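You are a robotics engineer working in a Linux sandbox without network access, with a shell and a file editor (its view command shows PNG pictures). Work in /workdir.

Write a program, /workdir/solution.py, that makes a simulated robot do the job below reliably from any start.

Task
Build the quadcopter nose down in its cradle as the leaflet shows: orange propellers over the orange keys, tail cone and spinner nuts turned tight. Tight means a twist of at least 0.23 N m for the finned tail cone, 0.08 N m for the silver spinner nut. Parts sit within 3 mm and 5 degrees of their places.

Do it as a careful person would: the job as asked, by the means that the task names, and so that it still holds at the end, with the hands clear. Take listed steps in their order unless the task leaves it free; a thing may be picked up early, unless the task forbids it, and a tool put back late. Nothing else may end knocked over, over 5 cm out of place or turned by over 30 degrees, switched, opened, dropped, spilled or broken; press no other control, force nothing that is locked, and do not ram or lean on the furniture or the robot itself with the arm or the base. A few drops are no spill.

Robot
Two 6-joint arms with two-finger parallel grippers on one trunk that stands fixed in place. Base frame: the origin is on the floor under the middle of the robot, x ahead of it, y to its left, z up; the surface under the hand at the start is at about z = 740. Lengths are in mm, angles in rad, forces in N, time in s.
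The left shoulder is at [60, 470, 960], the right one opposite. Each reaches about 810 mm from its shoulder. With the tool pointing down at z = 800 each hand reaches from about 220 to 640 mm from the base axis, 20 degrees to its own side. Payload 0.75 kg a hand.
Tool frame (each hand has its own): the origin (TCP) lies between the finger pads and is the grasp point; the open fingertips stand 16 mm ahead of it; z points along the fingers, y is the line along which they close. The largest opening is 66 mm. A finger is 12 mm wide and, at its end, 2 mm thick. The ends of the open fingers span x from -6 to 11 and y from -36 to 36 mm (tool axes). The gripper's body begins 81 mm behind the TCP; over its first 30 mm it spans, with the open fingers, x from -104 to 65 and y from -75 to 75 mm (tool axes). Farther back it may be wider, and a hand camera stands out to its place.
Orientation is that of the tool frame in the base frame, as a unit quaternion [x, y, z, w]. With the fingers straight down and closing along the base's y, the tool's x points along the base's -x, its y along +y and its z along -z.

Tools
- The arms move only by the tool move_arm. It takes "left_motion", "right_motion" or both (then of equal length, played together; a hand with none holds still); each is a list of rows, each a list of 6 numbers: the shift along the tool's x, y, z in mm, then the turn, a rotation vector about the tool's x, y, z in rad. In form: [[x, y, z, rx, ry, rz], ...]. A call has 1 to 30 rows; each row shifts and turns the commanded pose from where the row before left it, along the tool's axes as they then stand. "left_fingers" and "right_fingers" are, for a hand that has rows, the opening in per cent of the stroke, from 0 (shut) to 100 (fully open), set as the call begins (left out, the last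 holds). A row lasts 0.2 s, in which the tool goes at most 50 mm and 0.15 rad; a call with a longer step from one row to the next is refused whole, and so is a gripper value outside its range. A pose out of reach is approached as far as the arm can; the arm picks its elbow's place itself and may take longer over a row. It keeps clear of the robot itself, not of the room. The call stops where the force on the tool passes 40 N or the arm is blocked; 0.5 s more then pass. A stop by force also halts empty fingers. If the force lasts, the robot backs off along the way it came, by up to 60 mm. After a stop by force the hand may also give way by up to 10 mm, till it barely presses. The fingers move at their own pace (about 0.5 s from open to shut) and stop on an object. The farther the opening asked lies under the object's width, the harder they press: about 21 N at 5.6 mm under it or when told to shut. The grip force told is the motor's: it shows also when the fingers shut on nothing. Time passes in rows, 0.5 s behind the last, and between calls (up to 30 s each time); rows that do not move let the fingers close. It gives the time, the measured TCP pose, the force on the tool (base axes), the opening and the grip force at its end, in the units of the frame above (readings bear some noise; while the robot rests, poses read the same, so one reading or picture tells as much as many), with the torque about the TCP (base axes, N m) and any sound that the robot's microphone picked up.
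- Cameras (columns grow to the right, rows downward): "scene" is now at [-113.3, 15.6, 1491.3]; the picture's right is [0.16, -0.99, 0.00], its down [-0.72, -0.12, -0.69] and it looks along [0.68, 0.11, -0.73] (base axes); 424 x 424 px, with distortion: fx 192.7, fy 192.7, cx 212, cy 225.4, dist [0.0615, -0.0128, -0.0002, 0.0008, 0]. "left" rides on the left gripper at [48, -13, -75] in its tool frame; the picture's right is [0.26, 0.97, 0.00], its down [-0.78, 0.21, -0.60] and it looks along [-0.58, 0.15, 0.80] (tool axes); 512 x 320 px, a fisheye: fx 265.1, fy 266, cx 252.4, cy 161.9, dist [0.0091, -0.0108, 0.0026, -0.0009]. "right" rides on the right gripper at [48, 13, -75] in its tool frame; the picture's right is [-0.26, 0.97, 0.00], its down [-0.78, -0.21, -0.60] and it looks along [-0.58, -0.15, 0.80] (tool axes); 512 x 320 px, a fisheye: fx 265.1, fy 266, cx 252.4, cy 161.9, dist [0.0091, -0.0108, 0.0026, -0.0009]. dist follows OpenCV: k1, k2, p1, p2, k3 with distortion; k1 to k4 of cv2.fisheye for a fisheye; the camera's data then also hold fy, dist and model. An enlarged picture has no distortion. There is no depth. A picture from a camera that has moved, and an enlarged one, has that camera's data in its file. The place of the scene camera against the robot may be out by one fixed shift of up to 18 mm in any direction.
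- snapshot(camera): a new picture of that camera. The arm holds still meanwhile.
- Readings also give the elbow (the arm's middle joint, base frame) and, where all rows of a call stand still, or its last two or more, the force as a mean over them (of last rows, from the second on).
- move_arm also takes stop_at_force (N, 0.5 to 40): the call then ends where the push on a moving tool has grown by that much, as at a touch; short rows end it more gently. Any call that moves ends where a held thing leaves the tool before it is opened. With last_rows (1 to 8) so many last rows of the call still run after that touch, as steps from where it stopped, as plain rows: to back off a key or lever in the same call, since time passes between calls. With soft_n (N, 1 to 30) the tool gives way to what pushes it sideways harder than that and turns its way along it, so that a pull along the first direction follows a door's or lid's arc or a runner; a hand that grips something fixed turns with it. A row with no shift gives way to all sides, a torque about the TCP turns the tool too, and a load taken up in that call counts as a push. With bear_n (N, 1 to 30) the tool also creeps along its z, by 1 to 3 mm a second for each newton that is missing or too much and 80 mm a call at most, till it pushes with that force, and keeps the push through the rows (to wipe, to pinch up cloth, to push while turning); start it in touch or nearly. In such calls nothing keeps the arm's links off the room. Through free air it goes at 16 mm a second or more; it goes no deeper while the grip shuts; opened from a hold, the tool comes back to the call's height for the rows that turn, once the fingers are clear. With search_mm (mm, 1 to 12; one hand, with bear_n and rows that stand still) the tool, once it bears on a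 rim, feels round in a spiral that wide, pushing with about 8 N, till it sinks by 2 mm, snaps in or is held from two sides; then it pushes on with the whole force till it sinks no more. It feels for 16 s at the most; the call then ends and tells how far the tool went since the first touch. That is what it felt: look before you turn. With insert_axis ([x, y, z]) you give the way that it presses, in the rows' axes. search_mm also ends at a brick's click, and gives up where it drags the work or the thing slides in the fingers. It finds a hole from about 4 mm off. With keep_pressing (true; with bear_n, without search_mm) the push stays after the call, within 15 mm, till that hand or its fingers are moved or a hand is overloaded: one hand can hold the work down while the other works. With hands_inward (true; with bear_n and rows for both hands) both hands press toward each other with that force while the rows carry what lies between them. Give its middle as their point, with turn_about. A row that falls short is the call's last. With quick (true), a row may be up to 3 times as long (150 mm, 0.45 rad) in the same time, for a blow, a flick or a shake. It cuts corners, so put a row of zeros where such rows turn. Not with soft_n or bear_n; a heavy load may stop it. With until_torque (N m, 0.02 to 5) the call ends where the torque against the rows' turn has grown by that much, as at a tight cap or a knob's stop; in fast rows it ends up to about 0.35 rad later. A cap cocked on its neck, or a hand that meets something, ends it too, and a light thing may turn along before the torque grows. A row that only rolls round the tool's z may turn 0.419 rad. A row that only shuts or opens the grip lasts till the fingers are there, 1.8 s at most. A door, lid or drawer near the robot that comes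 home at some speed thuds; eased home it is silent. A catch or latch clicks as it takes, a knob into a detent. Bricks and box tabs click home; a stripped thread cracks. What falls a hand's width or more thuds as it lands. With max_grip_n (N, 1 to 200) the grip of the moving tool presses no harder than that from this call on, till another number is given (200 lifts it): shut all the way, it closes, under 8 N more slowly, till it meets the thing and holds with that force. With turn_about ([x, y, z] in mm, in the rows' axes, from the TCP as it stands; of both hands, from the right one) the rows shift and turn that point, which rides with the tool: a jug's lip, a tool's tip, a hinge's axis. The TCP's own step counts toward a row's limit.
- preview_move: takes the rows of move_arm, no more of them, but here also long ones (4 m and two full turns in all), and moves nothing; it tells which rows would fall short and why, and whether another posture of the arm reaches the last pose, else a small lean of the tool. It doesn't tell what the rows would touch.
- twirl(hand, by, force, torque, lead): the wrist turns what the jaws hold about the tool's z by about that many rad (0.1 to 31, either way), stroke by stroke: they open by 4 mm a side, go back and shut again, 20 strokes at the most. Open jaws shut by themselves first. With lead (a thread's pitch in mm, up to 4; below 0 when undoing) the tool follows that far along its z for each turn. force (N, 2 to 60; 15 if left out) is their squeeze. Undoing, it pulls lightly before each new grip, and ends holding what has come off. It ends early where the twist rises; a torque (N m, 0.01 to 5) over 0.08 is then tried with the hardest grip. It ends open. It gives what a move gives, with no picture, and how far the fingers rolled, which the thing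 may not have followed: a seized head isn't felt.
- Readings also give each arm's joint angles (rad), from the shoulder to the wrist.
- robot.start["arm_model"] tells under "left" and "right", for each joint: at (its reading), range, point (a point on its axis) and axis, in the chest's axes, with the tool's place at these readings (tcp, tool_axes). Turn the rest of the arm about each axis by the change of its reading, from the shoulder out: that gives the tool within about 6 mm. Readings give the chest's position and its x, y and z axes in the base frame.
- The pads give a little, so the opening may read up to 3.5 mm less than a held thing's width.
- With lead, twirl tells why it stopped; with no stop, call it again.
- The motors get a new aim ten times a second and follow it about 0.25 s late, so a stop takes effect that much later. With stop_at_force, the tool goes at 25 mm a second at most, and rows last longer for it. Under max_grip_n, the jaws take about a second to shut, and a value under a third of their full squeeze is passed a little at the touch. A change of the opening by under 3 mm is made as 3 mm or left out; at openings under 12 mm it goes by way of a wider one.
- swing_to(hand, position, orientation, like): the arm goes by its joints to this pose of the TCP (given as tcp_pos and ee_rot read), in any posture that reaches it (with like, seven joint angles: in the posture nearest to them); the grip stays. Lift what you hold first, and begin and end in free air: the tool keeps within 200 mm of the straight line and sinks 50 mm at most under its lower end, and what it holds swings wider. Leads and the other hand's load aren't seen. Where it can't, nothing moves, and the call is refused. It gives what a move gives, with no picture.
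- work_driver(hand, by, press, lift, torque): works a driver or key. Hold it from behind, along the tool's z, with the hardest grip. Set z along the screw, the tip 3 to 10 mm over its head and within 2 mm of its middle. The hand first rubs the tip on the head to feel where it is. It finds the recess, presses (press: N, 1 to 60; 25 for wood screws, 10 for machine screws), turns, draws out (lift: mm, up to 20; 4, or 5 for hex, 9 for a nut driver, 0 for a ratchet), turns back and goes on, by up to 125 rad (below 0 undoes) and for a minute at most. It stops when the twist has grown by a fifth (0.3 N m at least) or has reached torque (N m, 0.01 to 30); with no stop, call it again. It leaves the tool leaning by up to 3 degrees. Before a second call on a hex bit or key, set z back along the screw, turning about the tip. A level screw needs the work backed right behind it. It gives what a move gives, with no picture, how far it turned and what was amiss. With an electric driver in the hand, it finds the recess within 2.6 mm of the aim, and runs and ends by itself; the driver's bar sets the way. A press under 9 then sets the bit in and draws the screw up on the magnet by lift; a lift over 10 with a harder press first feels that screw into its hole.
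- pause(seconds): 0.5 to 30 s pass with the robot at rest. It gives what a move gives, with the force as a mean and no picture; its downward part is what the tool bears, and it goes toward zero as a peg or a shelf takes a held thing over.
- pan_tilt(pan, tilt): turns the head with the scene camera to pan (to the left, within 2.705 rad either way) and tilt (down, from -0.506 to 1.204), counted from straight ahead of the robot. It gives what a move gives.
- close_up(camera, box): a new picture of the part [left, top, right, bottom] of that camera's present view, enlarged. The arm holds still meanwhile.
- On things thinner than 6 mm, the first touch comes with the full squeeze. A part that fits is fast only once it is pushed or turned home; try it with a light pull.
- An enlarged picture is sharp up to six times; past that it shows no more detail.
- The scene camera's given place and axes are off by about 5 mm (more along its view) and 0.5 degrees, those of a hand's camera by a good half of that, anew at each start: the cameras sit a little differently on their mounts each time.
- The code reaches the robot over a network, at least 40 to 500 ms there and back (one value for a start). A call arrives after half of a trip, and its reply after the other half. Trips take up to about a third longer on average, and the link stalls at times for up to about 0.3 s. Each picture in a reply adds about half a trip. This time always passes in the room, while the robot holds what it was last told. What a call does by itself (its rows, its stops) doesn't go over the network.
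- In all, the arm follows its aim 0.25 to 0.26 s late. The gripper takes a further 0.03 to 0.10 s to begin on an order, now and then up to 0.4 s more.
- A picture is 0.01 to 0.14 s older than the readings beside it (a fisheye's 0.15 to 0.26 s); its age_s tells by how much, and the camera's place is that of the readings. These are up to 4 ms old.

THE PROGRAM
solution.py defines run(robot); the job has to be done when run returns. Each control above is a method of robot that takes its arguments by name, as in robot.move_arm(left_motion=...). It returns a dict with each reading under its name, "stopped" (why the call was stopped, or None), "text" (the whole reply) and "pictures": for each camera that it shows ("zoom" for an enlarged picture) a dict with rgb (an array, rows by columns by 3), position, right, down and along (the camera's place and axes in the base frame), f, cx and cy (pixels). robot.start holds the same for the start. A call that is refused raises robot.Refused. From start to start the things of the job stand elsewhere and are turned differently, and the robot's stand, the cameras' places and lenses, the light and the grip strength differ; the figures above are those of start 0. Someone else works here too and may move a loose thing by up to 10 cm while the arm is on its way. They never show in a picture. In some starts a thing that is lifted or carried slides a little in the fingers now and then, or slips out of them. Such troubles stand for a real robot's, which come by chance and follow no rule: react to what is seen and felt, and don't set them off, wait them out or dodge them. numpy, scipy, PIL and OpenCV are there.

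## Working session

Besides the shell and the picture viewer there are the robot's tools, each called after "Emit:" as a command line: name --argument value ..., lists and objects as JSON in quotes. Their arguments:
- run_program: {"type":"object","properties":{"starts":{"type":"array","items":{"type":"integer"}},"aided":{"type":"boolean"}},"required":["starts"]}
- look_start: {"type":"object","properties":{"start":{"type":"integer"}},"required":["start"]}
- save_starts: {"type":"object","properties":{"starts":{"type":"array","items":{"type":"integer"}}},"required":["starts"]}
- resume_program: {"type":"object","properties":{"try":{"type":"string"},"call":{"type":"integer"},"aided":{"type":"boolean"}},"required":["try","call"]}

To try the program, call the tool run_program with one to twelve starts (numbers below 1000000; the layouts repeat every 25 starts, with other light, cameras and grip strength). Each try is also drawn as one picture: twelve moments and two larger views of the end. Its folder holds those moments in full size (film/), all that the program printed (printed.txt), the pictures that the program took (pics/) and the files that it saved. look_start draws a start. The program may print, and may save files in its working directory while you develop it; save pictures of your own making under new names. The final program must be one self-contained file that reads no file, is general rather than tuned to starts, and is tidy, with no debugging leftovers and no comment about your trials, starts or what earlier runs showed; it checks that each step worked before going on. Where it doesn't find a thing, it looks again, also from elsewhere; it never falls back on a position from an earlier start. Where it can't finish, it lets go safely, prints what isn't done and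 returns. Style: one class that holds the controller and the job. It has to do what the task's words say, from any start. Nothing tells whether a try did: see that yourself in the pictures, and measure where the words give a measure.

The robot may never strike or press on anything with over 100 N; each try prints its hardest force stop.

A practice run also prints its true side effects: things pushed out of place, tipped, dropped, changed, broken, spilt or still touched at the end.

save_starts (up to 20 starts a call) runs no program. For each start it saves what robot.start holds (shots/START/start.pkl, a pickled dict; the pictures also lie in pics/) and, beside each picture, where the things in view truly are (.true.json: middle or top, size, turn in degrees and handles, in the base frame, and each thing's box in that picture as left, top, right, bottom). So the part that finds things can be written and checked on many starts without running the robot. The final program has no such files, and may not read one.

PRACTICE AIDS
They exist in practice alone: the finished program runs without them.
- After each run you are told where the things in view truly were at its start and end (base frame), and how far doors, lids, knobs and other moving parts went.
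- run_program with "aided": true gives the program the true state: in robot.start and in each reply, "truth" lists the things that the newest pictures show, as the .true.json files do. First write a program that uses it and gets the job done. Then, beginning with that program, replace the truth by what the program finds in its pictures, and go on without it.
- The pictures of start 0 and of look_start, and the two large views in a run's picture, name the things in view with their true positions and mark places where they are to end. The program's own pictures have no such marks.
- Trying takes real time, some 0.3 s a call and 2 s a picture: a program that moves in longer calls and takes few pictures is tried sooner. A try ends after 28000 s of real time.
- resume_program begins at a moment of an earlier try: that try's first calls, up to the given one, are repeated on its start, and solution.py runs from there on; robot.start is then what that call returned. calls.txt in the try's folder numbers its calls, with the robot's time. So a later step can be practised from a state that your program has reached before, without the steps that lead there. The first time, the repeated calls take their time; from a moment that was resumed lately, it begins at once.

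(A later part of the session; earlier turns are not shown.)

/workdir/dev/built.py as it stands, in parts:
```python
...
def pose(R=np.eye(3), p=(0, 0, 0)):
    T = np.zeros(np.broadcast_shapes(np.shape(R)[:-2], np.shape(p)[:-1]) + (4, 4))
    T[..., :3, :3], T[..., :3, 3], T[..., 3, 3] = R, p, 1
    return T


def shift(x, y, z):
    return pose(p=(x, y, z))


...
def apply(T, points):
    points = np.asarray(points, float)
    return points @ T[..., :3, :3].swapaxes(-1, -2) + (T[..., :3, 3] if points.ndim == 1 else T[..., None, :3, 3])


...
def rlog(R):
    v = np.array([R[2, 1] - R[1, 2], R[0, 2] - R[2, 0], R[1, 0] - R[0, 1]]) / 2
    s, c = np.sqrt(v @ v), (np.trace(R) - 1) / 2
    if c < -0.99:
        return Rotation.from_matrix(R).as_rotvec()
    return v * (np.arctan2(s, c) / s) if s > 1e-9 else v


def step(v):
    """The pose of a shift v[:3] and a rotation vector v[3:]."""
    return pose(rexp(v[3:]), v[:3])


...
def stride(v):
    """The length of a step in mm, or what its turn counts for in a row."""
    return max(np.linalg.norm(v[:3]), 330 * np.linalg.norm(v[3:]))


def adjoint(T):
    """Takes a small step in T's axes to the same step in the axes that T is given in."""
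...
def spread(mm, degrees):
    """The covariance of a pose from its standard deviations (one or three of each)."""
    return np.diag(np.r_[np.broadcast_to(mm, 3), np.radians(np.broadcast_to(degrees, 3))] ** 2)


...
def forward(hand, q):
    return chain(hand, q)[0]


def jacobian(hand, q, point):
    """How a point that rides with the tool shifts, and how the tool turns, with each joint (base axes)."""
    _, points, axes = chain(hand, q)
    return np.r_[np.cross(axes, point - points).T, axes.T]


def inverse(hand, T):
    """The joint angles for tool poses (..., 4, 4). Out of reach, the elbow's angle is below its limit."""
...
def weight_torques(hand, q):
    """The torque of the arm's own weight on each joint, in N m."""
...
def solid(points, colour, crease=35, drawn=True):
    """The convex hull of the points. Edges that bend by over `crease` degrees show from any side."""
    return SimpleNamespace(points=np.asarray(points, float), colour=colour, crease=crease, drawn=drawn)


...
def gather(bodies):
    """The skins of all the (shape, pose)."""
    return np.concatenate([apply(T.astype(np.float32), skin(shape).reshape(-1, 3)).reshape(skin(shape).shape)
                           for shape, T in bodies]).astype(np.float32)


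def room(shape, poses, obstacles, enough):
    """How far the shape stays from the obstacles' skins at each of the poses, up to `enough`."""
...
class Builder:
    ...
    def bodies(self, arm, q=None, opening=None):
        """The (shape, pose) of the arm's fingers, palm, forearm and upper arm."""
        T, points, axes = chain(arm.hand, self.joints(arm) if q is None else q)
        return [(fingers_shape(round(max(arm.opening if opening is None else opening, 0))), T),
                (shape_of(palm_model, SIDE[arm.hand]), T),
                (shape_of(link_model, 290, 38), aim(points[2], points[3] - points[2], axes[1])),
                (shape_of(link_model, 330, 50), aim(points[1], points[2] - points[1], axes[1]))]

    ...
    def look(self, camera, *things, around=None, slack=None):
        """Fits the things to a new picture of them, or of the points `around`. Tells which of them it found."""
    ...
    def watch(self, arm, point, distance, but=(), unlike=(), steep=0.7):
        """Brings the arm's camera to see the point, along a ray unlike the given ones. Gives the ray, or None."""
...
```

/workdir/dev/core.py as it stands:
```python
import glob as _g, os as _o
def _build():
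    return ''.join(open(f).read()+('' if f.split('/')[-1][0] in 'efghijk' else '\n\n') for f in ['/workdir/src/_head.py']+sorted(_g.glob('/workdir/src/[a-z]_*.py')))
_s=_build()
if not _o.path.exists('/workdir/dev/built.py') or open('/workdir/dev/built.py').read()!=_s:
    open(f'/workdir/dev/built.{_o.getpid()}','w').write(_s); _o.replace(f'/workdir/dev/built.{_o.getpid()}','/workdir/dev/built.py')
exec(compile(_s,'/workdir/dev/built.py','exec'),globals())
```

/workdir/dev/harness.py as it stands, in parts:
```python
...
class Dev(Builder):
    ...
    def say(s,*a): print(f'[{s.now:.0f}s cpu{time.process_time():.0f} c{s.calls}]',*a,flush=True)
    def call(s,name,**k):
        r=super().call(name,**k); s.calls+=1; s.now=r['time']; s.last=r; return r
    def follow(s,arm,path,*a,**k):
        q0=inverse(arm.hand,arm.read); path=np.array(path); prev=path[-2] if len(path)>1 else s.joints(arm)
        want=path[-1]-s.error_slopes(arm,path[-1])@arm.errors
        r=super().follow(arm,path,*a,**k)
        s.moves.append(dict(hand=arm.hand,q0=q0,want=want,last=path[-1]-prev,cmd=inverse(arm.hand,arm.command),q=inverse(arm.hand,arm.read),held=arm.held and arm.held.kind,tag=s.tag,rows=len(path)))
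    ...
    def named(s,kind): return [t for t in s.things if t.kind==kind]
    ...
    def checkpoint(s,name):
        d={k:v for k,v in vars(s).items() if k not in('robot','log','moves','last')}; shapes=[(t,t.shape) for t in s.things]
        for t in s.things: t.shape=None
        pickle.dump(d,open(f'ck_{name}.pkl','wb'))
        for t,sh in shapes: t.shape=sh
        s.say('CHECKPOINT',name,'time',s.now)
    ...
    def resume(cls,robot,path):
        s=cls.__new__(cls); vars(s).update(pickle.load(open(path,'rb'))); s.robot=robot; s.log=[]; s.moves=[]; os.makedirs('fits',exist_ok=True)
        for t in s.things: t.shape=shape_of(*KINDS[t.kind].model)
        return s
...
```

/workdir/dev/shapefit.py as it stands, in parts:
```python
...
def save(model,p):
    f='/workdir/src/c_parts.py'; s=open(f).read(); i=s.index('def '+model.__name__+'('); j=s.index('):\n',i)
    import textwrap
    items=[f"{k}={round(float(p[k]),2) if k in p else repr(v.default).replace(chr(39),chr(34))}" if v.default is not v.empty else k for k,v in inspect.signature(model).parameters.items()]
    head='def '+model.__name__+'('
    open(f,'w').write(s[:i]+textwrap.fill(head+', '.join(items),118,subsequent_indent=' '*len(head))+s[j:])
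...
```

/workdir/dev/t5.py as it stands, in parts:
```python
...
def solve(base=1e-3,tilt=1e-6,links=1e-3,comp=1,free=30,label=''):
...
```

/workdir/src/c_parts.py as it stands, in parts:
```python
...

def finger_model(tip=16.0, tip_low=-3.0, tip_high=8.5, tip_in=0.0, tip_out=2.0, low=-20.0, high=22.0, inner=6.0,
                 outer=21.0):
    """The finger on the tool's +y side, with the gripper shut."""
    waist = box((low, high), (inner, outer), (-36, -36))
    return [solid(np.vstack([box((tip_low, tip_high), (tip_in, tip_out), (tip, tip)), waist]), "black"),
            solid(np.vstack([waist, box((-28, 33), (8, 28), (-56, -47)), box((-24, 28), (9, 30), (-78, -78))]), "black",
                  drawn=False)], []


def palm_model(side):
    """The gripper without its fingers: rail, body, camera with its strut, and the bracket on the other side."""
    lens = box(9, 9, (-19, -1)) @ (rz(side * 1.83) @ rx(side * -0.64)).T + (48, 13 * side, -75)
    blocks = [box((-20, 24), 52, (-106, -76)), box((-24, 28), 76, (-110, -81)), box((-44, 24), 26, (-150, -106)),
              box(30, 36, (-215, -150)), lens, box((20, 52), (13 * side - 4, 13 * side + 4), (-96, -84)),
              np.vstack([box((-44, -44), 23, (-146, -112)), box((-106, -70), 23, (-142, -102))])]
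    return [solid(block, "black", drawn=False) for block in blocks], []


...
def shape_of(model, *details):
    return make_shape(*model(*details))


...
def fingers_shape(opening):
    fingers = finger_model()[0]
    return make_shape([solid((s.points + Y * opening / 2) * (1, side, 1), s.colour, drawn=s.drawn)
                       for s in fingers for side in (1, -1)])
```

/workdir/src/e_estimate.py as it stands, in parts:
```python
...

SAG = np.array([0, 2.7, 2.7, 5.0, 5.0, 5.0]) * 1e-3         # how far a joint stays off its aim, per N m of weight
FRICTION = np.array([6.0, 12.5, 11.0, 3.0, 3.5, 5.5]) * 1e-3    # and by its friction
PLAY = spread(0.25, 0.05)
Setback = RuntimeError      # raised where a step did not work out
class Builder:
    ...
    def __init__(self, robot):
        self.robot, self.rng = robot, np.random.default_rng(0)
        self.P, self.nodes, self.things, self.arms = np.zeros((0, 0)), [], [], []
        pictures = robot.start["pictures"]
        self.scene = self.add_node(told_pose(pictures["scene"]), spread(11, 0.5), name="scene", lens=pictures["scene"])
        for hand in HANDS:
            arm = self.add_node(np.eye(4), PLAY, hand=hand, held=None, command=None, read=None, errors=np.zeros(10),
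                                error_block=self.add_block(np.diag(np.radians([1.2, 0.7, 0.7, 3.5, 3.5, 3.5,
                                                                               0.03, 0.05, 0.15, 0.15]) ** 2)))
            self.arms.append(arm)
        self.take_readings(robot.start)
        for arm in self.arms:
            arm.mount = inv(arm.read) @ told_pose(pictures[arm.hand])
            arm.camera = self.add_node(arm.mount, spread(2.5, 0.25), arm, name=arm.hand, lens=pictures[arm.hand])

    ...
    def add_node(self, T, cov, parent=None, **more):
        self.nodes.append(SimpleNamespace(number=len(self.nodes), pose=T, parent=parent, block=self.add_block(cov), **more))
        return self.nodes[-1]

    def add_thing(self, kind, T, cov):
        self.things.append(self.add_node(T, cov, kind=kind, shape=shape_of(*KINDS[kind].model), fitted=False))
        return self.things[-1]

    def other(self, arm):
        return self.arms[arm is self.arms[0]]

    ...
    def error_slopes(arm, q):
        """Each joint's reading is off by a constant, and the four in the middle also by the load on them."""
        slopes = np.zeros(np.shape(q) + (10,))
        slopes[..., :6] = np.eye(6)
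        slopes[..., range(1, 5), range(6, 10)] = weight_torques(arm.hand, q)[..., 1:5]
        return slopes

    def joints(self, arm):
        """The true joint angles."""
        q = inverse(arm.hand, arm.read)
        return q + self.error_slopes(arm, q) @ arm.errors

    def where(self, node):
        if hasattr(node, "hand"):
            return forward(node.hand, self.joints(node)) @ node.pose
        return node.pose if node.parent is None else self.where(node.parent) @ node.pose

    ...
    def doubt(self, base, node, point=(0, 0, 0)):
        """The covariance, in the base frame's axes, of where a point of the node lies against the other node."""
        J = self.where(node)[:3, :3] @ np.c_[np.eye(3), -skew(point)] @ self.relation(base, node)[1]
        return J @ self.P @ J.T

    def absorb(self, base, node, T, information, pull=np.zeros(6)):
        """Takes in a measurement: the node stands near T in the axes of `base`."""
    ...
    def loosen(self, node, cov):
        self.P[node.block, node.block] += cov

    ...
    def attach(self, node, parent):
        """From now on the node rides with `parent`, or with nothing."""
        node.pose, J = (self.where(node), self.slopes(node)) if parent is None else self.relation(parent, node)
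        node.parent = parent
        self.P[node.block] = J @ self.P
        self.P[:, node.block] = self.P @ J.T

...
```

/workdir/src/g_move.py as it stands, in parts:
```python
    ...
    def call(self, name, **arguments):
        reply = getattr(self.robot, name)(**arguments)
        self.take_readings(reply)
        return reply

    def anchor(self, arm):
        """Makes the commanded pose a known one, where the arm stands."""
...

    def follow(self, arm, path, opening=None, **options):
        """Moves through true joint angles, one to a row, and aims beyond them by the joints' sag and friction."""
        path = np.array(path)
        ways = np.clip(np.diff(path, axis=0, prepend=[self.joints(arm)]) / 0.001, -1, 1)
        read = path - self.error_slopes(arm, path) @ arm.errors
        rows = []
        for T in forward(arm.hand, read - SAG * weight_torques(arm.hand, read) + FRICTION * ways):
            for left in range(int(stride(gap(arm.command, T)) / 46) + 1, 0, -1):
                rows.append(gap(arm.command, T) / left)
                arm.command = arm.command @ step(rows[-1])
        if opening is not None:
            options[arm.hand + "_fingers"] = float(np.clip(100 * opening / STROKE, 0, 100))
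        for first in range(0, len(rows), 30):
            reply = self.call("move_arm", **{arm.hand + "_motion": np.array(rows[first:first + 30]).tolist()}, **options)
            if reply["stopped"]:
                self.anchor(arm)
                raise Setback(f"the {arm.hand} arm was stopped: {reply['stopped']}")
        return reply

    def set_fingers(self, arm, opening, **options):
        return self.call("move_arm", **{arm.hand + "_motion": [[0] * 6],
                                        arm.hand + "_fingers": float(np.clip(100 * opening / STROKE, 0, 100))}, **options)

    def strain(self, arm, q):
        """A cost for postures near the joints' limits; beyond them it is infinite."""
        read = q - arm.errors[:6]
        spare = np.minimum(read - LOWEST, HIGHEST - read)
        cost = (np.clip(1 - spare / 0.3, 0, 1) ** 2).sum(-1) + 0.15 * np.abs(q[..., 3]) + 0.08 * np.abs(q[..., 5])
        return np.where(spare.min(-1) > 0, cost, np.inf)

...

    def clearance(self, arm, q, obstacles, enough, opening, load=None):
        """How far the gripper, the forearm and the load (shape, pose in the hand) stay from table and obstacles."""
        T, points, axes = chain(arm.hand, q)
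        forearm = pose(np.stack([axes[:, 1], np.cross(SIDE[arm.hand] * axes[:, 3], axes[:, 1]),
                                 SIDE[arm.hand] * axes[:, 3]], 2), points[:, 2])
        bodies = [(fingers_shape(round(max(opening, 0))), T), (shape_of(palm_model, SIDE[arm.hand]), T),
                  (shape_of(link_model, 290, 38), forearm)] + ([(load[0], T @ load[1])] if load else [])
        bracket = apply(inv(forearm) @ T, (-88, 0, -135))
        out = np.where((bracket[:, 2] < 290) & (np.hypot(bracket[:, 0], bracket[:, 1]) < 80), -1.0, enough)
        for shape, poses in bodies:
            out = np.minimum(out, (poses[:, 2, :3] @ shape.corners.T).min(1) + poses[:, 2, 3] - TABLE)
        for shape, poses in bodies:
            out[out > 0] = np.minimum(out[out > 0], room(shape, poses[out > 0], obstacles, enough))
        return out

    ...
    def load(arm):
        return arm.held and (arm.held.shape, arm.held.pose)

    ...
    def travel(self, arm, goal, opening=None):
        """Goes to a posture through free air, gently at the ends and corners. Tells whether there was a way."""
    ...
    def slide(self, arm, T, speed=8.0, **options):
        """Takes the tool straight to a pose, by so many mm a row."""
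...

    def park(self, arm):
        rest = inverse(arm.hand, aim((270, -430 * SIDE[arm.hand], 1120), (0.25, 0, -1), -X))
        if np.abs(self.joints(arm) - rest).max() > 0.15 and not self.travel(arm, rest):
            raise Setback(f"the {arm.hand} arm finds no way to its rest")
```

```bash
cd /workdir; python - <<'E'
import re
f='src/c_parts.py'; s=open(f).read()
i=s.index('def finger_model'); j=s.index('def palm_model')
s=s[:i]+'''def finger_model():
    """The finger on the tool's +y side, with the gripper shut."""
    waist = box((-28, 32), (6.6, 25.5), (-52, -52))
    return [solid(np.vstack([box((-1.8, 8), (0, 2.1), (16, 16)), box((-18, 22), (5.1, 21), (-36, -36)), waist]), "black"),
            solid(np.vstack([waist, box((-24, 28), (9, 30), (-78, -78))]), "black", drawn=False)], []


'''+s[j:]
open(f,'w').write(s)
E
cat > src/c_zkinds.py <<'E'
# ---------------------------------------------------------------- how the parts are held and where they go

PAD_X, FINGERTIP = 3.1, 16.0      # the middle of the fingertips in the tool's axes
EVERY_WAY = np.arange(24) * np.pi / 12


def pinches(point, headings, width, depth, cost=0.0):
    """Grasps that close level, along each heading, on a point `depth` behind the fingertips, from all round."""
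    turns = rz(np.asarray(headings, float) - np.pi / 2)[:, None] @ ry(EVERY_WAY)
    return [(T, width, cost, depth) for T in (pose(turns, point) @ shift(-PAD_X, 0, depth - FINGERTIP)).reshape(-1, 4, 4)]


def kind(model, turns=1, grasps=(), **more):
    """`turns` is the part's symmetry; the grasps are those of one sector."""
    return SimpleNamespace(model=model, turns=pose(rz(np.arange(turns) * 2 * np.pi / turns)), grasps=grasps, **more)


# weight: its centre; lead: the point that enters first; stroke: how far above its seat that is; drop: how far above it
# the part may be let go; spins: how many ways round it fits
KINDS = {
    "cradle": kind((cradle_model,), 2),
    "fuselage": kind((fuselage_model,), 2, [g for z in (-16, -32, -70, -108) for g in pinches((0, 0, z), EVERY_WAY[:12], 56, 12)],
                     weight=(0, 0, -80), lead=(0, 0, -101), stroke=28, drop=2, spins=2),
    "wing": kind((wing_model,), 1, pinches((0, 0, 7), EVERY_WAY, 28.8, 8, 0.3) + pinches((0, 0, -8), EVERY_WAY, 28, 8, 0.5)
                 + [g for x in (-62, -48, -34) for g in pinches((x, 0, -18), EVERY_WAY[6::12], 9, 3)],
                 weight=(-20, 0, -5), lead=(-84.5, 0, -50.8), stroke=51, drop=15, spins=1),
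    "pack": kind((pack_model,), 4, [g for z in (12, 31, 49) for g in pinches((0, 0, z), [0], 30.4, 5)],
                 weight=(0, 0, 30), lead=(0, 0, 0), stroke=70, drop=45, spins=4),
    "controller": kind((controller_model,), 4, pinches((0, 0, 20), [0], 27.6, 4) + pinches((0, 0, 9.5), EVERY_WAY[:6], 46, 3, 1),
                       weight=(0, 0, 10), lead=(0, 0, 0), stroke=8.3, drop=0, spins=4),
    "cone": kind((cone_model,), 4, pinches((0, 0, 14), EVERY_WAY[:6], 55.5, 7),
                 weight=(0, 0, 25), lead=(0, 0, 0), stroke=10, drop=0, spins=24),
    **{colour + " propeller": kind((propeller_model, colour, hand), 2, pinches((0, 0, 3.1), [np.pi / 2], 13.7, 3),
                                   weight=(0, 0, 3), lead=(0, 0, 0), stroke=14.3, drop=5, spins=24)
       for colour, hand in (("orange", 1), ("white", -1))},
    "nut": kind((nut_model,), 24, pinches((0, 0, 6), [0], 16, 3), weight=(0, 0, 7), lead=(0, 0, 0), stroke=8.2, drop=4, spins=24),
    "tray": kind((tray_model,), 2)}


@functools.cache
def grasps_of(name):
    """All grasps of a part that leave it room between the fingers, as arrays (turns, grasps of a sector)."""
    part = KINDS[name]
    poses, widths, costs, depths = map(np.array, zip(*part.grasps))
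    body, fits = gather([(shape_of(*part.model), np.eye(4))]), np.ones(len(poses), bool)
    for width in np.unique(widths):
        i = widths == width
        fits[i] = ((room(fingers_shape(round(width + 3)), poses[i], body, 1) > 0.4)
                   & (np.minimum(*(room(shape_of(palm_model, side), poses[i], body, 5) for side in (1, -1))) > 4))
    return SimpleNamespace(poses=part.turns[:, None] @ poses[fits], widths=widths[fits], costs=costs[fits], depths=depths[fits])
E
cd dev; export OPENBLAS_NUM_THREADS=1; python - <<'E'
from harness import *
for k in KINDS:
    if KINDS[k].grasps:
        t=time.time(); g=grasps_of(k); print(k,len(KINDS[k].grasps),g.poses.shape,round(time.time()-t,2))
g=grasps_of('wing')
for T,w in zip(g.poses[0],g.widths):
    if w<10 and T[1,1]>0: print(apply(T,(3.1,0,13)).round(0),T[:3,2].round(2))
E
```

```text
fuselage 1152 (2, 732, 4, 4) 0.16
wing 1296 (1, 709, 4, 4) 0.09
pack 72 (4, 72, 4, 4) 0.01
controller 168 (4, 155, 4, 4) 0.03
cone 144 (4, 107, 4, 4) 0.04
orange propeller 24 (2, 24, 4, 4) 0.01
white propeller 24 (2, 24, 4, 4) 0.01
nut 24 (24, 24, 4, 4) 0.02
[-62.   0. -18.] [0. 0. 1.]
[-62.   0. -18.] [0.26 0.   0.97]
[-62.   0. -18.] [0.5  0.   0.87]
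[-62.   0. -18.] [0.71 0.   0.71]
[-62.   0. -18.] [0.87 0.   0.5 ]
[-62.   0. -18.] [0.97 0.   0.26]
[-62.   0. -18.] [1. 0. 0.]
[-62.   0. -18.] [ 0.97  0.   -0.26]
[-62.   0. -18.] [ 0.87  0.   -0.5 ]
[-62.   0. -18.] [ 0.71  0.   -0.71]
[-62.   0. -18.] [ 0.5   0.   -0.87]
[-62.   0. -18.] [ 0.26  0.   -0.97]
[-62.   0. -18.] [ 0.  0. -1.]
[-62.   0. -18.] [-0.26  0.   -0.97]
[-62.   0. -18.] [-0.5   0.   -0.87]
[-62.   0. -18.] [-0.71  0.    0.71]
[-62.   0. -18.] [-0.5   0.    0.87]
[-62.   0. -18.] [-0.26  0.    0.97]
[-48.   0. -18.] [0. 0. 1.]
[-48.   0. -18.] [0.26 0.   0.97]
[-48.   0. -18.] [0.5  0.   0.87]
[-48.   0. -18.] [0.71 0.   0.71]
[-48.   0. -18.] [0.87 0.   0.5 ]
[-48.   0. -18.] [0.97 0.   0.26]
[-48.   0. -18.] [1. 0. 0.]
[-48.   0. -18.] [ 0.97  0.   -0.26]
[-48.   0. -18.] [ 0.87  0.   -0.5 ]
[-48.   0. -18.] [ 0.71  0.   -0.71]
[-48.   0. -18.] [ 0.5   0.   -0.87]
[-48.   0. -18.] [ 0.26  0.   -0.97]
[-48.   0. -18.] [ 0.  0. -1.]
[-48.   0. -18.] [-0.26  0.   -0.97]
[-48.   0. -18.] [-0.71  0.    0.71]
[-48.   0. -18.] [-0.5   0.    0.87]
[-48.   0. -18.] [-0.26  0.    0.97]
[-34.   0. -18.] [0. 0. 1.]
[-34.   0. -18.] [0.26 0.   0.97]
[-34.   0. -18.] [0.5  0.   0.87]
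[-34.   0. -18.] [0.71 0.   0.71]
[-34.   0. -18.] [0.87 0.   0.5 ]
[-34.   0. -18.] [0.97 0.   0.26]
[-34.   0. -18.] [1. 0. 0.]
[-34.   0. -18.] [ 0.97  0.   -0.26]
[-34.   0. -18.] [ 0.87  0.   -0.5 ]
[-34.   0. -18.] [ 0.71  0.   -0.71]
[-34.   0. -18.] [ 0.5   0.   -0.87]
[-34.   0. -18.] [ 0.26  0.   -0.97]
[-34.   0. -18.] [ 0.  0. -1.]
[-34.   0. -18.] [-0.5   0.    0.87]
[-34.   0. -18.] [-0.26  0.    0.97]
```

```bash
cd /workdir; python - <<'E'
f='src/e_estimate.py'; s=open(f).read()
s=s.replace("SAG = np.array([0, 2.7, 2.7, 5.0, 5.0, 5.0]) * 1e-3         #","SAG = np.array([0, 2.6, 3.6, 9.0, 9.0, 9.0]) * 1e-3         #")
s=s.replace("FRICTION = np.array([6.0, 12.5, 11.0, 3.0, 3.5, 5.5]) * 1e-3    #","FRICTION = np.array([4.8, 10.5, 7.5, 3.6, 2.6, 5.0]) * 1e-3     #")
s=s.replace("held=None, command=None, read=None, errors=np.zeros(10),\n","held=None, command=None, read=None, errors=np.zeros(10),\n                                leads=np.array([-FRICTION, FRICTION]),\n")
open(f,'w').write(s)
f='src/g_move.py'; s=open(f).read()
i=s.index('    def follow('); j=s.index('    def set_fingers')
s=s[:i]+'''    def follow(self, arm, path, opening=None, free=True, **options):
        """Moves through true joint angles, one to a row, and aims beyond them by the joints' sag and friction.

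        In free air it learns from the miss how far each joint's aim has to lead, either way."""
        path = np.array(path)
        ways = np.clip(np.diff(path, axis=0, prepend=[self.joints(arm)]) / 0.0006, -1, 1)
        shares = np.stack([1 - ways, 1 + ways], 1) / 2
        read = path - self.error_slopes(arm, path) @ arm.errors
        rows = []
        for T in forward(arm.hand, read - SAG * weight_torques(arm.hand, read) + (shares * arm.leads).sum(1)):
            for left in range(int(stride(gap(arm.command, T)) / 46) + 1, 0, -1):
                rows.append(gap(arm.command, T) / left)
                arm.command = arm.command @ step(rows[-1])
        if opening is not None:
            options[arm.hand + "_fingers"] = float(np.clip(100 * opening / STROKE, 0, 100))
        for first in range(0, len(rows), 30):
            reply = self.call("move_arm", **{arm.hand + "_motion": np.array(rows[first:first + 30]).tolist()}, **options)
            if reply["stopped"]:
                self.anchor(arm)
                raise Setback(f"the {arm.hand} arm was stopped: {reply['stopped']}")
        miss = path[-1] - self.joints(arm)
        if free and np.abs(miss).max() > 0.02:
            self.anchor(arm)
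        elif free:
            arm.leads += miss * (0.12 + 0.38 * shares[-1] * np.abs(ways[-1]))
            half = np.clip((arm.leads[1] - arm.leads[0]) / 2, 0.5 * FRICTION, 1.6 * FRICTION)
            arm.leads = arm.leads.mean(0) + [-half, half]
        return reply

'''+s[j:]
i=s.index('    def park(')
s=s[:i]+'''    def settle(self, arm, T, point, within, tries=6):
        """Corrects the tool's pose till a point that rides with it stands, seen from above, where T puts it.

        Shoulder and elbow move in jerks, so small corrections are left to the other joints."""
        for left in range(tries, -1, -1):
            q, now = self.joints(arm), self.where(arm)
            miss = np.r_[apply(T, point) - apply(now, point), rlog(T[:3, :3] @ now[:3, :3].T)]
            if np.hypot(*miss[:2]) < within and abs(miss[2]) < 1.2 + within and np.linalg.norm(miss[3:]) < 0.022:
                return True
            weights = 1 / np.array([0.1, 0.1, 0.6, 0.008, 0.008, 0.008])
            J, best = jacobian(arm.hand, q, apply(now, point)) * weights[:, None], np.inf
            for moving in ([0, 3, 4, 5], [0, 1, 3, 4, 5], [0, 2, 3, 4, 5], [0, 1, 2, 3, 4, 5]):
                turn = np.linalg.solve(J[:, moving].T @ J[:, moving] + 1e4 * np.eye(len(moving)), J[:, moving].T @ (miss * weights))
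                cost = np.sum((J[:, moving] @ turn - miss * weights) ** 2) + 2.5 * len(moving)
                if cost < best:
                    best, change = cost, np.eye(6)[:, moving] @ turn
            if left:
                self.follow(arm, [q + change])
        return False

'''+s[i:]
open(f,'w').write(s)
f='src/c_zkinds.py'; s=open(f).read()
s=s.replace('''pinches((0, 0, 3.1), [np.pi / 2], 13.7, 3),''','''pinches((0, 0, 3.4), [np.pi / 2], 13.7, 3)
                                   + pinches((0, 0, 6), [np.pi / 2], 13.7, 3, 1.5),''')
s=s.replace('''pinches((0, 0, 6), [0], 16, 3), weight''','''pinches((0, 0, 6), [0], 16, 3) + pinches((0, 0, 8), [0], 16, 3, 0.5),
                weight''')
s=s.replace('''                   & (np.minimum(*(room(shape_of(palm_model, side), poses[i], body, 5) for side in (1, -1))) > 4))
''','''                   & (np.minimum(*(room(shape_of(palm_model, side), poses[i], body, 5) for side in (1, -1))) > 4))
        for back in (0, 12, 24, 40):
            fits[i] &= room(fingers_shape(round(min(width + SPARE, STROKE))), poses[i] @ shift(0, 0, -back), body, 3) > 2
''').replace("EVERY_WAY =","SPARE = 12.0      # by how much the fingers open wider than the part\nEVERY_WAY =")
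open(f,'w').write(s)
E
cat > src/h_plan.py <<'E'
    # ---- planning grasps

    @staticmethod
    def pivoting(kind, grasps, poses):
        """A cost for the torque about the closing line that the part's weight has at these poses of it."""
        lever = np.cross(grasps[..., :3, 1], KINDS[kind].weight - apply(grasps, (PAD_X, 0, 10)))
        return np.abs((lever * poses[..., 2, :3]).sum(-1)) / 25

    def hold_costs(self, arm, thing, T, grasps, widths, rise, obstacles, enough=7):
        """What it costs to close or open these grasps on the part at T, to back off and to lift it by `rise`."""
        tools = T @ grasps
        stations = inverse(arm.hand, np.array([tools, tools @ shift(0, 0, -20), tools @ shift(0, 0, -45),
                                               shift(0, 0, rise) @ tools]))
        strains = self.strain(arm, stations)
        cost = 0.6 * strains[0] + 0.4 * strains.max(0) + self.pivoting(thing.kind, grasps, T) + 0.6 * (1 + tools[:, 2, 2])
        cost[np.abs(stations - stations[0]).max((0, 2)) > 1.2] = np.inf
        for width, (q, needed) in itertools.product(np.unique(widths), zip(stations, (0.5, 3, 6, 4))):
            i = np.flatnonzero(np.isfinite(cost) & (widths == width))
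            if len(i):
                spare = self.clearance(arm, q[i], obstacles, enough, min(width + SPARE, STROKE))
                cost[i] += np.where(spare > needed, 1.5 * (1 - spare / enough) ** 2, np.inf)
        return cost

    def options(self, arm, thing, T, rise, spins=1):
        """For each grasp of the part, the least cost of holding it at T or at its `spins` turned copies."""
        grasps, obstacles = grasps_of(thing.kind), self.obstacles(arm, [thing], other_arm=False)
        poses, widths = grasps.poses.reshape(-1, 4, 4), np.tile(grasps.widths, len(grasps.poses))
        sector = 2 * np.pi / len(grasps.poses)
        costs = np.array([self.hold_costs(arm, thing, T @ pose(rz(angle)), poses, widths, rise, obstacles)
                          for angle in np.arange(0, sector - 1e-6, 2 * np.pi / spins)])
        return costs.min(0).reshape(grasps.poses.shape[:2])

    def pick_costs(self, arm, thing):
        return self.options(arm, thing, self.where(thing), 50) + grasps_of(thing.kind).costs

    def seat_costs(self, arm, thing, seat):
        part = KINDS[thing.kind]
        T = self.where(seat.base) @ seat.pose @ shift(0, 0, part.drop)
        return self.options(arm, thing, T, part.stroke - part.drop + part.hover, part.spins).min(0)

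    def exchange(self, giver, thing, first, width, costs):
        """The best handover from the grasp `first` to a grasp of the other hand, given those grasps' costs.

        Gives its cost, the two arms' postures, and the new grasp's turn and number."""
        taker, grasps = self.other(giver), grasps_of(thing.kind)
        best = SimpleNamespace(cost=np.inf)
        turns, numbers = np.indices(grasps.poses.shape[:2]).reshape(2, -1)
        cost = costs[numbers] + grasps.costs[numbers] + 1.5 * (1 + grasps.poses[turns, numbers, :3, 2] @ first[:3, 2])
        i = np.argsort(cost + self.rng.uniform(0, 0.7, len(cost)))[:min(np.isfinite(cost).sum(), 250)]
        hand = gather([(shape, first @ shift(0, 0, -back)) for back in (0, 25)
                       for shape in (fingers_shape(round(width)), fingers_shape(round(min(width + SPARE, STROKE))),
                                     shape_of(palm_model, SIDE[giver.hand]))])
        for back, w in itertools.product((0, 25), np.unique(grasps.widths)):
            j = i[grasps.widths[numbers[i]] == w]
            poses = grasps.poses[turns[j], numbers[j]] @ shift(0, 0, -back)
            spare = np.min([room(fingers_shape(round(opening)), poses, hand, 12) for opening in (w, min(w + SPARE, STROKE))]
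                           + [room(shape_of(palm_model, SIDE[taker.hand]), poses, hand, 22) - 10], axis=0)
            cost[j] += np.where(spare > 4.5, (1 - spare / 12) ** 2, np.inf)
        i = i[np.argsort(cost[i])[:min(np.isfinite(cost[i]).sum(), 30)]]
        if not len(i):
            return best
        places = pose(Rotation.random(2500, self.rng).as_matrix(),
                      self.rng.uniform((300, -130, 1000), (480, 130, 1130), (2500, 3))) @ pose(p=-thing.shape.middle)

        def costs_at(arm, grasp):
            q = inverse(arm.hand, np.array([places @ grasp, places @ grasp @ shift(0, 0, -45)]))
            return q[0], np.where(np.abs(q[0] - q[1]).max(-1) < 0.7,
                                  self.strain(arm, q).max(0) + self.pivoting(thing.kind, grasp, places), np.inf)

        q1, cost1 = costs_at(giver, first)
        places, q1, cost1 = (a[np.isfinite(cost1)] for a in (places, q1, cost1))
        q2, cost2 = map(np.array, zip(*(costs_at(taker, grasps.poses[turns[k], numbers[k]]) for k in i)))
        total = cost[i, None] + cost1 + cost2
        for k, p in zip(*np.unravel_index(np.argsort(total, axis=None)[:min(np.isfinite(total).sum(), 15)], total.shape)):
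            around = self.obstacles(giver, [thing], other_arm=False)
            if (self.clearance(giver, q1[p][None], around, 25, STROKE, (thing.shape, inv(first))) >= 25
                    and self.clearance(taker, q2[k, p][None], around, 25, STROKE) >= 25
                    and self.clearance(taker, q2[k, p][None], gather(self.bodies(giver, q1[p])[2:]), 20, STROKE) >= 20
                    and self.clearance(giver, q1[p][None], gather(self.bodies(taker, q2[k, p])[2:]), 20, STROKE) >= 20):
                return SimpleNamespace(cost=total[k, p], posture=q1[p], turn=turns[i[k]], number=numbers[i[k]])
        return best

E
sed -i 's/stroke=28, drop=2, spins=2/stroke=28, drop=2, hover=85, spins=2/; s/stroke=51, drop=15,/stroke=51, drop=15, hover=20,/; s/stroke=70, drop=45,/stroke=70, drop=45, hover=20,/; s/stroke=8.3, drop=0,/stroke=8.3, drop=0, hover=20,/; s/stroke=10, drop=0,/stroke=10, drop=0, hover=20,/; s/stroke=14.3, drop=5,/stroke=14.3, drop=5, hover=20,/; s/stroke=8.2, drop=4,/stroke=8.2, drop=4, hover=20,/' src/c_zkinds.py
cat >> dev/harness.py <<'E'
def extras(b,truth):
    for t in truth:
        if 'holder' in t['name']: print(t)
E
cd dev; export OPENBLAS_NUM_THREADS=1; cat > t10.py <<'E'
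from harness import *
b=Dev.resume(None,'/workdir/runs/010_start0/ck_cal.pkl'); L,R=b.arms
print([t.kind for t in b.things])
for t in b.things:
    if t.kind!='cradle': t.pose=shift(11.5,3.5,.4)@t.pose
cr=b.named('cradle')[0]; fu=b.named('fuselage')[0]
seat=SimpleNamespace(base=cr,pose=shift(0,0,183.4))
t0=time.time(); P={a.hand:b.pick_costs(a,fu) for a in b.arms}; S={a.hand:b.seat_costs(a,fu,seat) for a in b.arms}; print(time.time()-t0)
for h in HANDS: print(h,np.isfinite(P[h]).sum(),P[h].min(),np.isfinite(S[h]).sum(),S[h].min(),(P[h]+S[h]).min())
g=grasps_of('fuselage')
for a in b.arms:
    h=a.hand; c=P[h]
    for k in np.argsort(c,axis=None)[:40:8]:
        tn=np.unravel_index(k,c.shape); t0=time.time(); G=g.poses[tn]
        x=b.exchange(a,fu,G,56,S[OTHER[h]]); print(h,c[tn].round(2),G[:3,3].round(),G[:3,2].round(2),x, round(time.time()-t0,2))
T=b.where(cr)@seat.pose
W=b.named('wing'); PW=[[b.pick_costs(a,w) for a in b.arms] for w in W]
fu.pose=T
for k in range(4):
    seat=SimpleNamespace(base=fu,pose=pose(rz(k*np.pi/2))@shift(104.6,0,0)); SW=[b.seat_costs(a,W[0],seat) for a in b.arms]
    print(k,[(np.isfinite(s).sum(),s.min().round(2)) for s in SW],[[float((p+s).min().round(1)) for p,s in zip(pw,SW)] for pw in PW])
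print([[np.isfinite(p).sum() for p in pw] for pw in PW])
E
python t10.py
```

```text
['fuselage', 'pack', 'controller', 'wing', 'orange propeller', 'wing', 'white propeller', 'wing', 'orange propeller', 'wing', 'white propeller', 'cone', 'nut', 'nut', 'nut', 'nut', 'cradle']
0.6553127765655518
left 43 0.4581186319157331 281 0.008050192812783949 inf
right 108 0.08632879339868596 44 0.7767036178186597 inf
left 0.46 [  -1.    0. -113.] [ 0.61 -0.35  0.71] namespace(cost=np.float64(1.4931055763347358), posture=array([ 0.78,  0.36,  1.29,  0.57,  0.72, -0.79]), turn=np.int64(1), number=np.int64(293)) 0.11
left 0.62 [  -3.    4. -109.] [ 0.35 -0.61  0.71] namespace(cost=np.float64(1.5969521562091653), posture=array([0.75, 0.51, 0.94, 0.6 , 0.93, 2.18]), turn=np.int64(1), number=np.int64(55)) 0.03
left 0.88 [  -3.    4. -107.] [ 0.43 -0.75  0.5 ] namespace(cost=np.float64(1.5724531501125398), posture=array([0.77, 0.73, 0.87, 1.31, 0.75, 1.03]), turn=np.int64(1), number=np.int64(55)) 0.04
left 1.07 [  -2.    4. -106.] [ 0.48 -0.84  0.26] namespace(cost=np.float64(1.7734489494336851), posture=array([ 0.64,  0.88,  0.99,  1.75,  1.72, -1.47]), turn=np.int64(1), number=np.int64(55)) 0.04
left 1.32 [  -3.    0. -112.] [ 0.97 -0.    0.26] namespace(cost=np.float64(1.6667368509869833), posture=array([0.92, 0.36, 1.83, 2.47, 0.86, 0.72]), turn=np.int64(1), number=np.int64(293)) 0.04
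right 0.09 [  -1.   -1. -113.] [-0.18 -0.18  0.97] namespace(cost=np.float64(0.7391714030141614), posture=array([ 0.48,  0.7 ,  1.66,  2.33,  1.58, -0.82]), turn=np.int64(1), number=np.int64(365)) 0.06
right 0.29 [   4.   -0. -111.] [-0.26  0.    0.97] namespace(cost=np.float64(0.7544690496289783), posture=array([ 0.59,  0.72,  0.92,  1.59,  1.35, -0.1 ]), turn=np.int64(0), number=np.int64(314)) 0.04
right 0.43 [   5.   -0. -110.] [-0.5   0.    0.87] namespace(cost=np.float64(0.9018985900005354), posture=array([ 0.67,  0.69,  1.2 ,  1.62,  1.11, -0.22]), turn=np.int64(0), number=np.int64(313)) 0.03
right 0.61 [   1.    0. -113.] [-0.68 -0.18  0.71] namespace(cost=np.float64(0.9080849125621708), posture=array([0.68, 0.64, 1.69, 2.18, 1.65, 1.37]), turn=np.int64(0), number=np.int64(347)) 0.04
right 0.68 [   4.   -2. -110.] [-0.43  0.25  0.87] namespace(cost=np.float64(0.9958487622804428), posture=array([ 0.98,  0.02,  1.66, -0.65,  0.44, -1.18]), turn=np.int64(1), number=np.int64(281)) 0.03
0 [(np.int64(298), np.float64(0.33)), (np.int64(0), np.float64(inf))] [[1.2, inf], [1.3, inf], [1.3, inf], [1.2, inf]]
1 [(np.int64(260), np.float64(0.38)), (np.int64(50), np.float64(0.56))] [[1.1, inf], [1.5, inf], [1.2, inf], [1.3, inf]]
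2 [(np.int64(119), np.float64(0.43)), (np.int64(112), np.float64(0.64))] [[1.3, inf], [1.5, inf], [1.3, inf], [2.2, inf]]
3 [(np.int64(103), np.float64(0.47)), (np.int64(0), np.float64(inf))] [[1.3, inf], [1.3, inf], [1.5, inf], [1.6, inf]]
[[np.int64(199), np.int64(0)], [np.int64(122), np.int64(0)], [np.int64(149), np.int64(0)], [np.int64(126), np.int64(0)]]
```

```bash
cd /workdir; cat > src/i_handle.py <<'E'
    # ---- handling

    def reach(self, arm, T, opening=None):
        """Travels to a pose of the tool; the other arm makes way if need be."""
        goal, other = inverse(arm.hand, T), self.other(arm)
        body = gather(self.bodies(other))
        if other.held is None and self.clearance(arm, goal[None], body, 30, STROKE, self.load(arm), floor=0) < 30:
            self.park(other)
        if not self.travel(arm, goal, opening):
            if other.held is None:
                self.park(other)
            if not self.travel(arm, goal, opening):
                raise Setback(f"the {arm.hand} arm finds no way")

    def grip(self, arm, thing, turn, number):
        """Closes in on the part under the eye of the hand's camera, and shuts the fingers on it."""
        grasps = grasps_of(thing.kind)
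        grasp, width = grasps.poses[turn, number], grasps.widths[number]
        point = np.array([PAD_X, 0, FINGERTIP - grasps.depths[number]])
        planned = self.where(thing) @ grasp
        self.reach(arm, planned @ shift(0, 0, -45), min(width + SPARE, STROKE))
        for back in (16, 0):
            if not self.look(arm.camera, thing, slack=spread(4, 6)) and back:
                raise Setback(f"the {thing.kind} is not where it was")
            if stride(gap(planned, self.where(thing) @ grasp) * (1, 1, 1, 0.2, 0.2, 0.2)) > 8:
                raise Setback(f"the {thing.kind} has moved")
            self.slide(arm, self.where(thing) @ grasp @ shift(0, 0, -back))
        self.settle(arm, self.where(thing) @ grasp, point, 1.0, tries=3)
        self.set_fingers(arm, 0)
        self.say('grip', thing.kind, 'width', width, arm.opening, gap(self.where(thing) @ grasp, self.where(arm)) * (1, 1, 1, 57, 57, 57))  # DEV
        if not -5.5 < arm.opening - width < 4:
            self.set_fingers(arm, min(width + SPARE, STROKE))
            raise Setback(f"the fingers missed the {thing.kind}")
        return apply(grasp, point)

    def take_along(self, arm, thing, contact):
        """From now on the part rides with the hand, its point `contact` midway between the fingers."""
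        self.attach(thing, arm)
        arm.held, arm.contact, arm.grip_width = thing, contact, arm.opening
        A = adjoint(pose(thing.pose[:3, :3].T, contact))
        self.loosen(thing, A @ spread((0.7, 2, 0.7), (2, 3, 2)) @ A.T)
        across = thing.pose[1, :3]
        J = np.r_[across, np.cross(contact, across)] / 0.3
        self.absorb(arm, thing, thing.pose, np.outer(J, J), -J * apply(thing.pose, contact)[1] / 0.3)

    def let_go(self, arm, slack=spread(1, 2)):
        """Opens the fingers; the part stays where it is, give or take `slack`."""
        thing = arm.held
        self.set_fingers(arm, min(arm.grip_width + SPARE, STROKE))
        self.attach(thing, None)
        self.loosen(thing, slack)
        arm.held = None

    def back_off(self, arm, by=45):
        self.slide(arm, self.where(arm) @ shift(0, 0, -by), 12)

    def pick(self, arm, thing, turn, number):
        self.take_along(arm, thing, self.grip(arm, thing, turn, number))
        self.slide(arm, shift(0, 0, 50) @ self.where(arm), 10)
        self.look(arm.camera, thing, slack=self.slip(arm))

    @staticmethod
    def slip(arm):
        """How the held part may have slid and swivelled in the fingers."""
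        A = adjoint(pose(arm.held.pose[:3, :3].T, arm.contact))
        return A @ spread((3, 0.5, 3), (3, 10, 3)) @ A.T

    def hand_over(self, giver, plan):
        taker, thing = self.other(giver), giver.held
        self.reach(giver, forward(giver.hand, plan.posture))
        self.inspect(thing, [taker], taker, 1.0, slack=self.slip(giver))
        contact = self.grip(taker, thing, plan.turn, plan.number)
        self.take_along(taker, thing, contact)
        self.set_fingers(giver, min(giver.grip_width + SPARE, STROKE))
        giver.held = None
        self.back_off(giver)
        for arm in self.arms:
            self.look(arm.camera, thing, slack=self.slip(taker))

    def inspect(self, thing, arms, base, within, point=None, slack=None, views=3):
        """Looks at the thing with the cameras of free arms, till it is known that well against `base`."""
        point = thing.shape.middle if point is None else point
        things, rays, found = [thing] + [base] * (base in self.things), [], False
        for _ in range(views):
            spot = apply(self.where(thing), point)
            for arm in arms:
                ray = self.watch(arm, spot, 110 + thing.shape.radius, things, rays)
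                if ray is not None:
                    break
            else:
                break
            rays.append(ray)
            found |= thing in self.look(arm.camera, *things, slack=slack)
            if found and np.linalg.eigvalsh(self.doubt(base or arm, thing, point))[-1] < within ** 2:
                break
        return found

E
python - <<'E'
f='/workdir/src/g_move.py'; s=open(f).read()
s=s.replace("opening, load=None):","opening, load=None, floor=TABLE):").replace("poses[:, 2, 3] - TABLE)","poses[:, 2, 3] - floor)")
open(f,'w').write(s)
f='/workdir/dev/harness.py'; s=open(f).read()
s=s.replace("s.last=r; return r","""s.last=r
        odd=[l for l in r['text'].split('\\n') if l and not l.startswith(('time:','left_','right_','chest','head pan'))]
        if odd and getattr(s,'texts',1): s.say('   TEXT',' | '.join(odd)[:300])
        return r""")
s=s[:s.index('def extras')]+'''def start0(robot,box):
    b=Dev.resume(robot,'/workdir/runs/010_start0/ck_cal.pkl'); box.append(b)
    for a in b.arms: a.leads=np.array([-FRICTION,FRICTION])
    for t in b.things:
        if t.kind!='cradle': t.pose=shift(11.5,3.5,.4)@t.pose
    b.add_thing('leaflet',shift(760,170,740),spread(1,1))
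    return b
box_=box
KINDS['leaflet']=kind((lambda:([solid(box_((-40,40),200,(0,270)),'white')],[]),))
'''
open(f,'w').write(s)
f='/workdir/src/e_estimate.py'; s=open(f).read()
s=s.replace('''    def other(self, arm):''','''    def say(self, *words):   # DEV
        pass   # DEV

    def other(self, arm):''')
s=s.replace("self.nodes.append(SimpleNamespace(number","self.nodes.append(SimpleNamespace(number")
open(f,'w').write(s)
E
cat > solution.py <<'E'
import sys; sys.path.insert(0,'/workdir/dev')
from harness import *
@guarded
def run(robot,box):
    b=start0(robot,box); L,R=b.arms
    cr=b.named('cradle')[0]; fu=b.named('fuselage')[0]
    seat=SimpleNamespace(base=cr,pose=shift(0,0,183.4))
    b.inspect(fu,[R],None,1.0,slack=spread(5,5))
    c=b.pick_costs(R,fu); tn=np.unravel_index(c.argmin(),c.shape)
    b.say('f0',b.last['right_ft_force'])
    b.pick(R,fu,*tn); b.say('f1',b.last['right_ft_force'])
    plan=b.exchange(R,fu,inv(fu.pose),56,b.seat_costs(L,fu,seat)); b.say(plan)
    b.hand_over(R,plan); b.park(R)
    b.checkpoint('handed')
    Ts=[b.where(cr)@seat.pose@S@inv(fu.pose) for S in KINDS['fuselage'].turns]
    T=min(Ts,key=lambda T:b.strain(L,inverse('left',T)))
    b.reach(L,shift(0,0,113)@T)
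    b.look(L.camera,fu,slack=b.slip(L)); b.look(L.camera,cr)
    b.inspect(fu,[R],cr,0.3,point=(0,0,-150),slack=b.slip(L))
    b.say(np.sqrt(np.diag(b.doubt(cr,fu,(0,0,-101)))))
    b.checkpoint('hover')
E
```

```text
(no output)
```

Emit:
resume_program --try "010_start0" --call 32 --aided true

```text
start 0: the program ran to its end; ended at 129 s after 32 calls; force stops 0; side effects: tq body is still touched; picture: runs/015_start0/film.png
truly, at the start (base frame, mm): keyed fuselage middle [483.0, -61.0, 832.0], turned -90.0 degrees; green slim pack middle [548.0, 71.0, 770.0], turned 57.0 degrees; round controller middle [372.0, 56.0, 753.0], turned -172.0 degrees; motor wing middle [306.0, 296.0, 775.0], turned -82.0 degrees; orange propeller middle [353.0, -62.0, 761.0], turned -70.0 degrees; motor wing middle [594.0, 470.0, 777.0], turned 45.0 degrees; white propeller middle [354.0, -169.0, 761.0], turned -70.0 degrees; motor wing middle [513.0, 271.0, 775.0], turned -178.0 degrees; orange propeller middle [403.0, -62.0, 761.0], turned -70.0 degrees; motor wing middle [542.0, 173.0, 775.0], turned 101.0 degrees; white propeller middle [404.0, -169.0, 761.0], turned -70.0 degrees; finned tail cone middle [676.0, -133.0, 775.0], turned -110.0 degrees; silver spinner nut middle [599.0, -335.0, 749.0], turned -121.0 degrees; silver spinner nut middle [319.0, 125.0, 749.0], turned -112.0 degrees; silver spinner nut middle [400.0, -314.0, 749.0], turned 31.0 degrees; silver spinner nut middle [413.0, -254.0, 755.0], turned -63.0 degrees
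truly, at the end (base frame, mm): keyed fuselage middle [438.0, 151.0, 945.0], turned 90.0 degrees; green slim pack middle [548.0, 71.0, 770.0], turned 57.0 degrees; round controller middle [372.0, 56.0, 753.0], turned -172.0 degrees; motor wing middle [306.0, 296.0, 775.0], turned -82.0 degrees; orange propeller middle [353.0, -62.0, 761.0], turned -70.0 degrees; motor wing middle [594.0, 470.0, 777.0], turned 45.0 degrees; white propeller middle [354.0, -169.0, 761.0], turned -70.0 degrees; motor wing middle [513.0, 271.0, 775.0], turned -178.0 degrees; orange propeller middle [403.0, -62.0, 761.0], turned -70.0 degrees; motor wing middle [542.0, 173.0, 775.0], turned 101.0 degrees; white propeller middle [404.0, -169.0, 761.0], turned -70.0 degrees; finned tail cone middle [676.0, -133.0, 775.0], turned -110.0 degrees; silver spinner nut middle [599.0, -335.0, 749.0], turned -121.0 degrees; silver spinner nut middle [319.0, 125.0, 749.0], turned -112.0 degrees; silver spinner nut middle [413.0, -254.0, 755.0], turned -63.0 degrees; craft parts holder middle [384.0, -137.0, 752.0], turned -90.0 degrees
w a turn about the tool's z of: [3.142, -2.967]
[80s cpu2 c41]    TEXT right joints allow a turn about the tool's z of: [3.142, -2.967]
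[80s cpu2 c41] grip fuselage width 56 55.1 [-1.17  0.72 -0.16 -0.02 -0.27 -0.01]
[82s cpu2 c42]    TEXT right joints allow a turn about the tool's z of: [3.142, -2.967]
[82s cpu2 c43]   fit 17 right fuselage q0.76 n385 d0.8/-0.0 r0.1
[82s cpu2 c43] f1 [-0.3, 1.4, -4.1]
[82s cpu2 c43] namespace(cost=np.float64(0.8241845049945553), posture=array([ 1.26,  0.36,  2.24, -2.56,  1.46, -1.77]), turn=np.int64(1), number=np.int64(365))
[89s cpu2 c44]    TEXT right joints allow a turn about the tool's z of: [4.538, -1.571]
[92s cpu2 c45]    TEXT right joints allow a turn about the tool's z of: [4.712, -1.222]
[96s cpu2 c46]    TEXT left joints allow a turn about the tool's z of: [2.269, -3.665]
[96s cpu2 c47]   fit 18 left fuselage q0.85 n400 d1.6/-0.4 r0.4
[101s cpu2 c48]    TEXT left joints allow a turn about the tool's z of: [2.967, -3.142]
[101s cpu3 c49]   fit 19 left fuselage q0.72 n400 d1.5/-0.8 r0.4
[103s cpu3 c50]    TEXT left joints allow a turn about the tool's z of: [2.793, -3.142]
[103s cpu3 c51]   fit 20 left fuselage q0.73 n400 d0.5/0.1 r0.1
[105s cpu3 c52]    TEXT left joints allow a turn about the tool's z of: [2.793, -3.142]
[106s cpu3 c53]    TEXT left joints allow a turn about the tool's z of: [2.793, -3.142]
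[106s cpu3 c53] grip fuselage width 56 55.4 [-0.75 -0.04  0.78 -0.07 -0.14  0.25]
[108s cpu3 c54]    TEXT right joints allow a turn about the tool's z of: [4.712, -1.222]
[109s cpu3 c55]    TEXT right joints allow a turn about the tool's z of: [4.712, -1.222]
[109s cpu3 c56]   fit 21 left fuselage q0.76 n400 d0.3/-0.3 r0.3
[109s cpu3 c57]   fit 22 right fuselage q0.80 n400 d1.0/-0.4 r0.2
[116s cpu3 c58]    TEXT right joints allow a turn about the tool's z of: [3.491, -2.618]
[120s cpu3 c59]    TEXT right joints allow a turn about the tool's z of: [2.793, -3.142]
[120s cpu3 c59] CHECKPOINT handed time 119.7
[124s cpu3 c60]    TEXT left joints allow a turn about the tool's z of: [2.967, -3.142]
[124s cpu4 c61]   fit 23 left fuselage q0.71 n400 d0.1/-0.1 r0.1
[124s cpu4 c62]   fit 24 left cradle q0.94 n244 d0.7/-0.7 r0.2
[128s cpu4 c63]    TEXT right joints allow a turn about the tool's z of: [3.142, -2.967]
[128s cpu4 c64]   fit 25 right fuselage q0.81 n343 d0.8/0.5 r0.2
[128s cpu4 c64]   fit 26 right cradle q0.81 n400 d0.8/-0.9 r0.1
[128s cpu4 c64] [0.18 0.19 0.24]
[128s cpu4 c64] CHECKPOINT hover time 128.4
```

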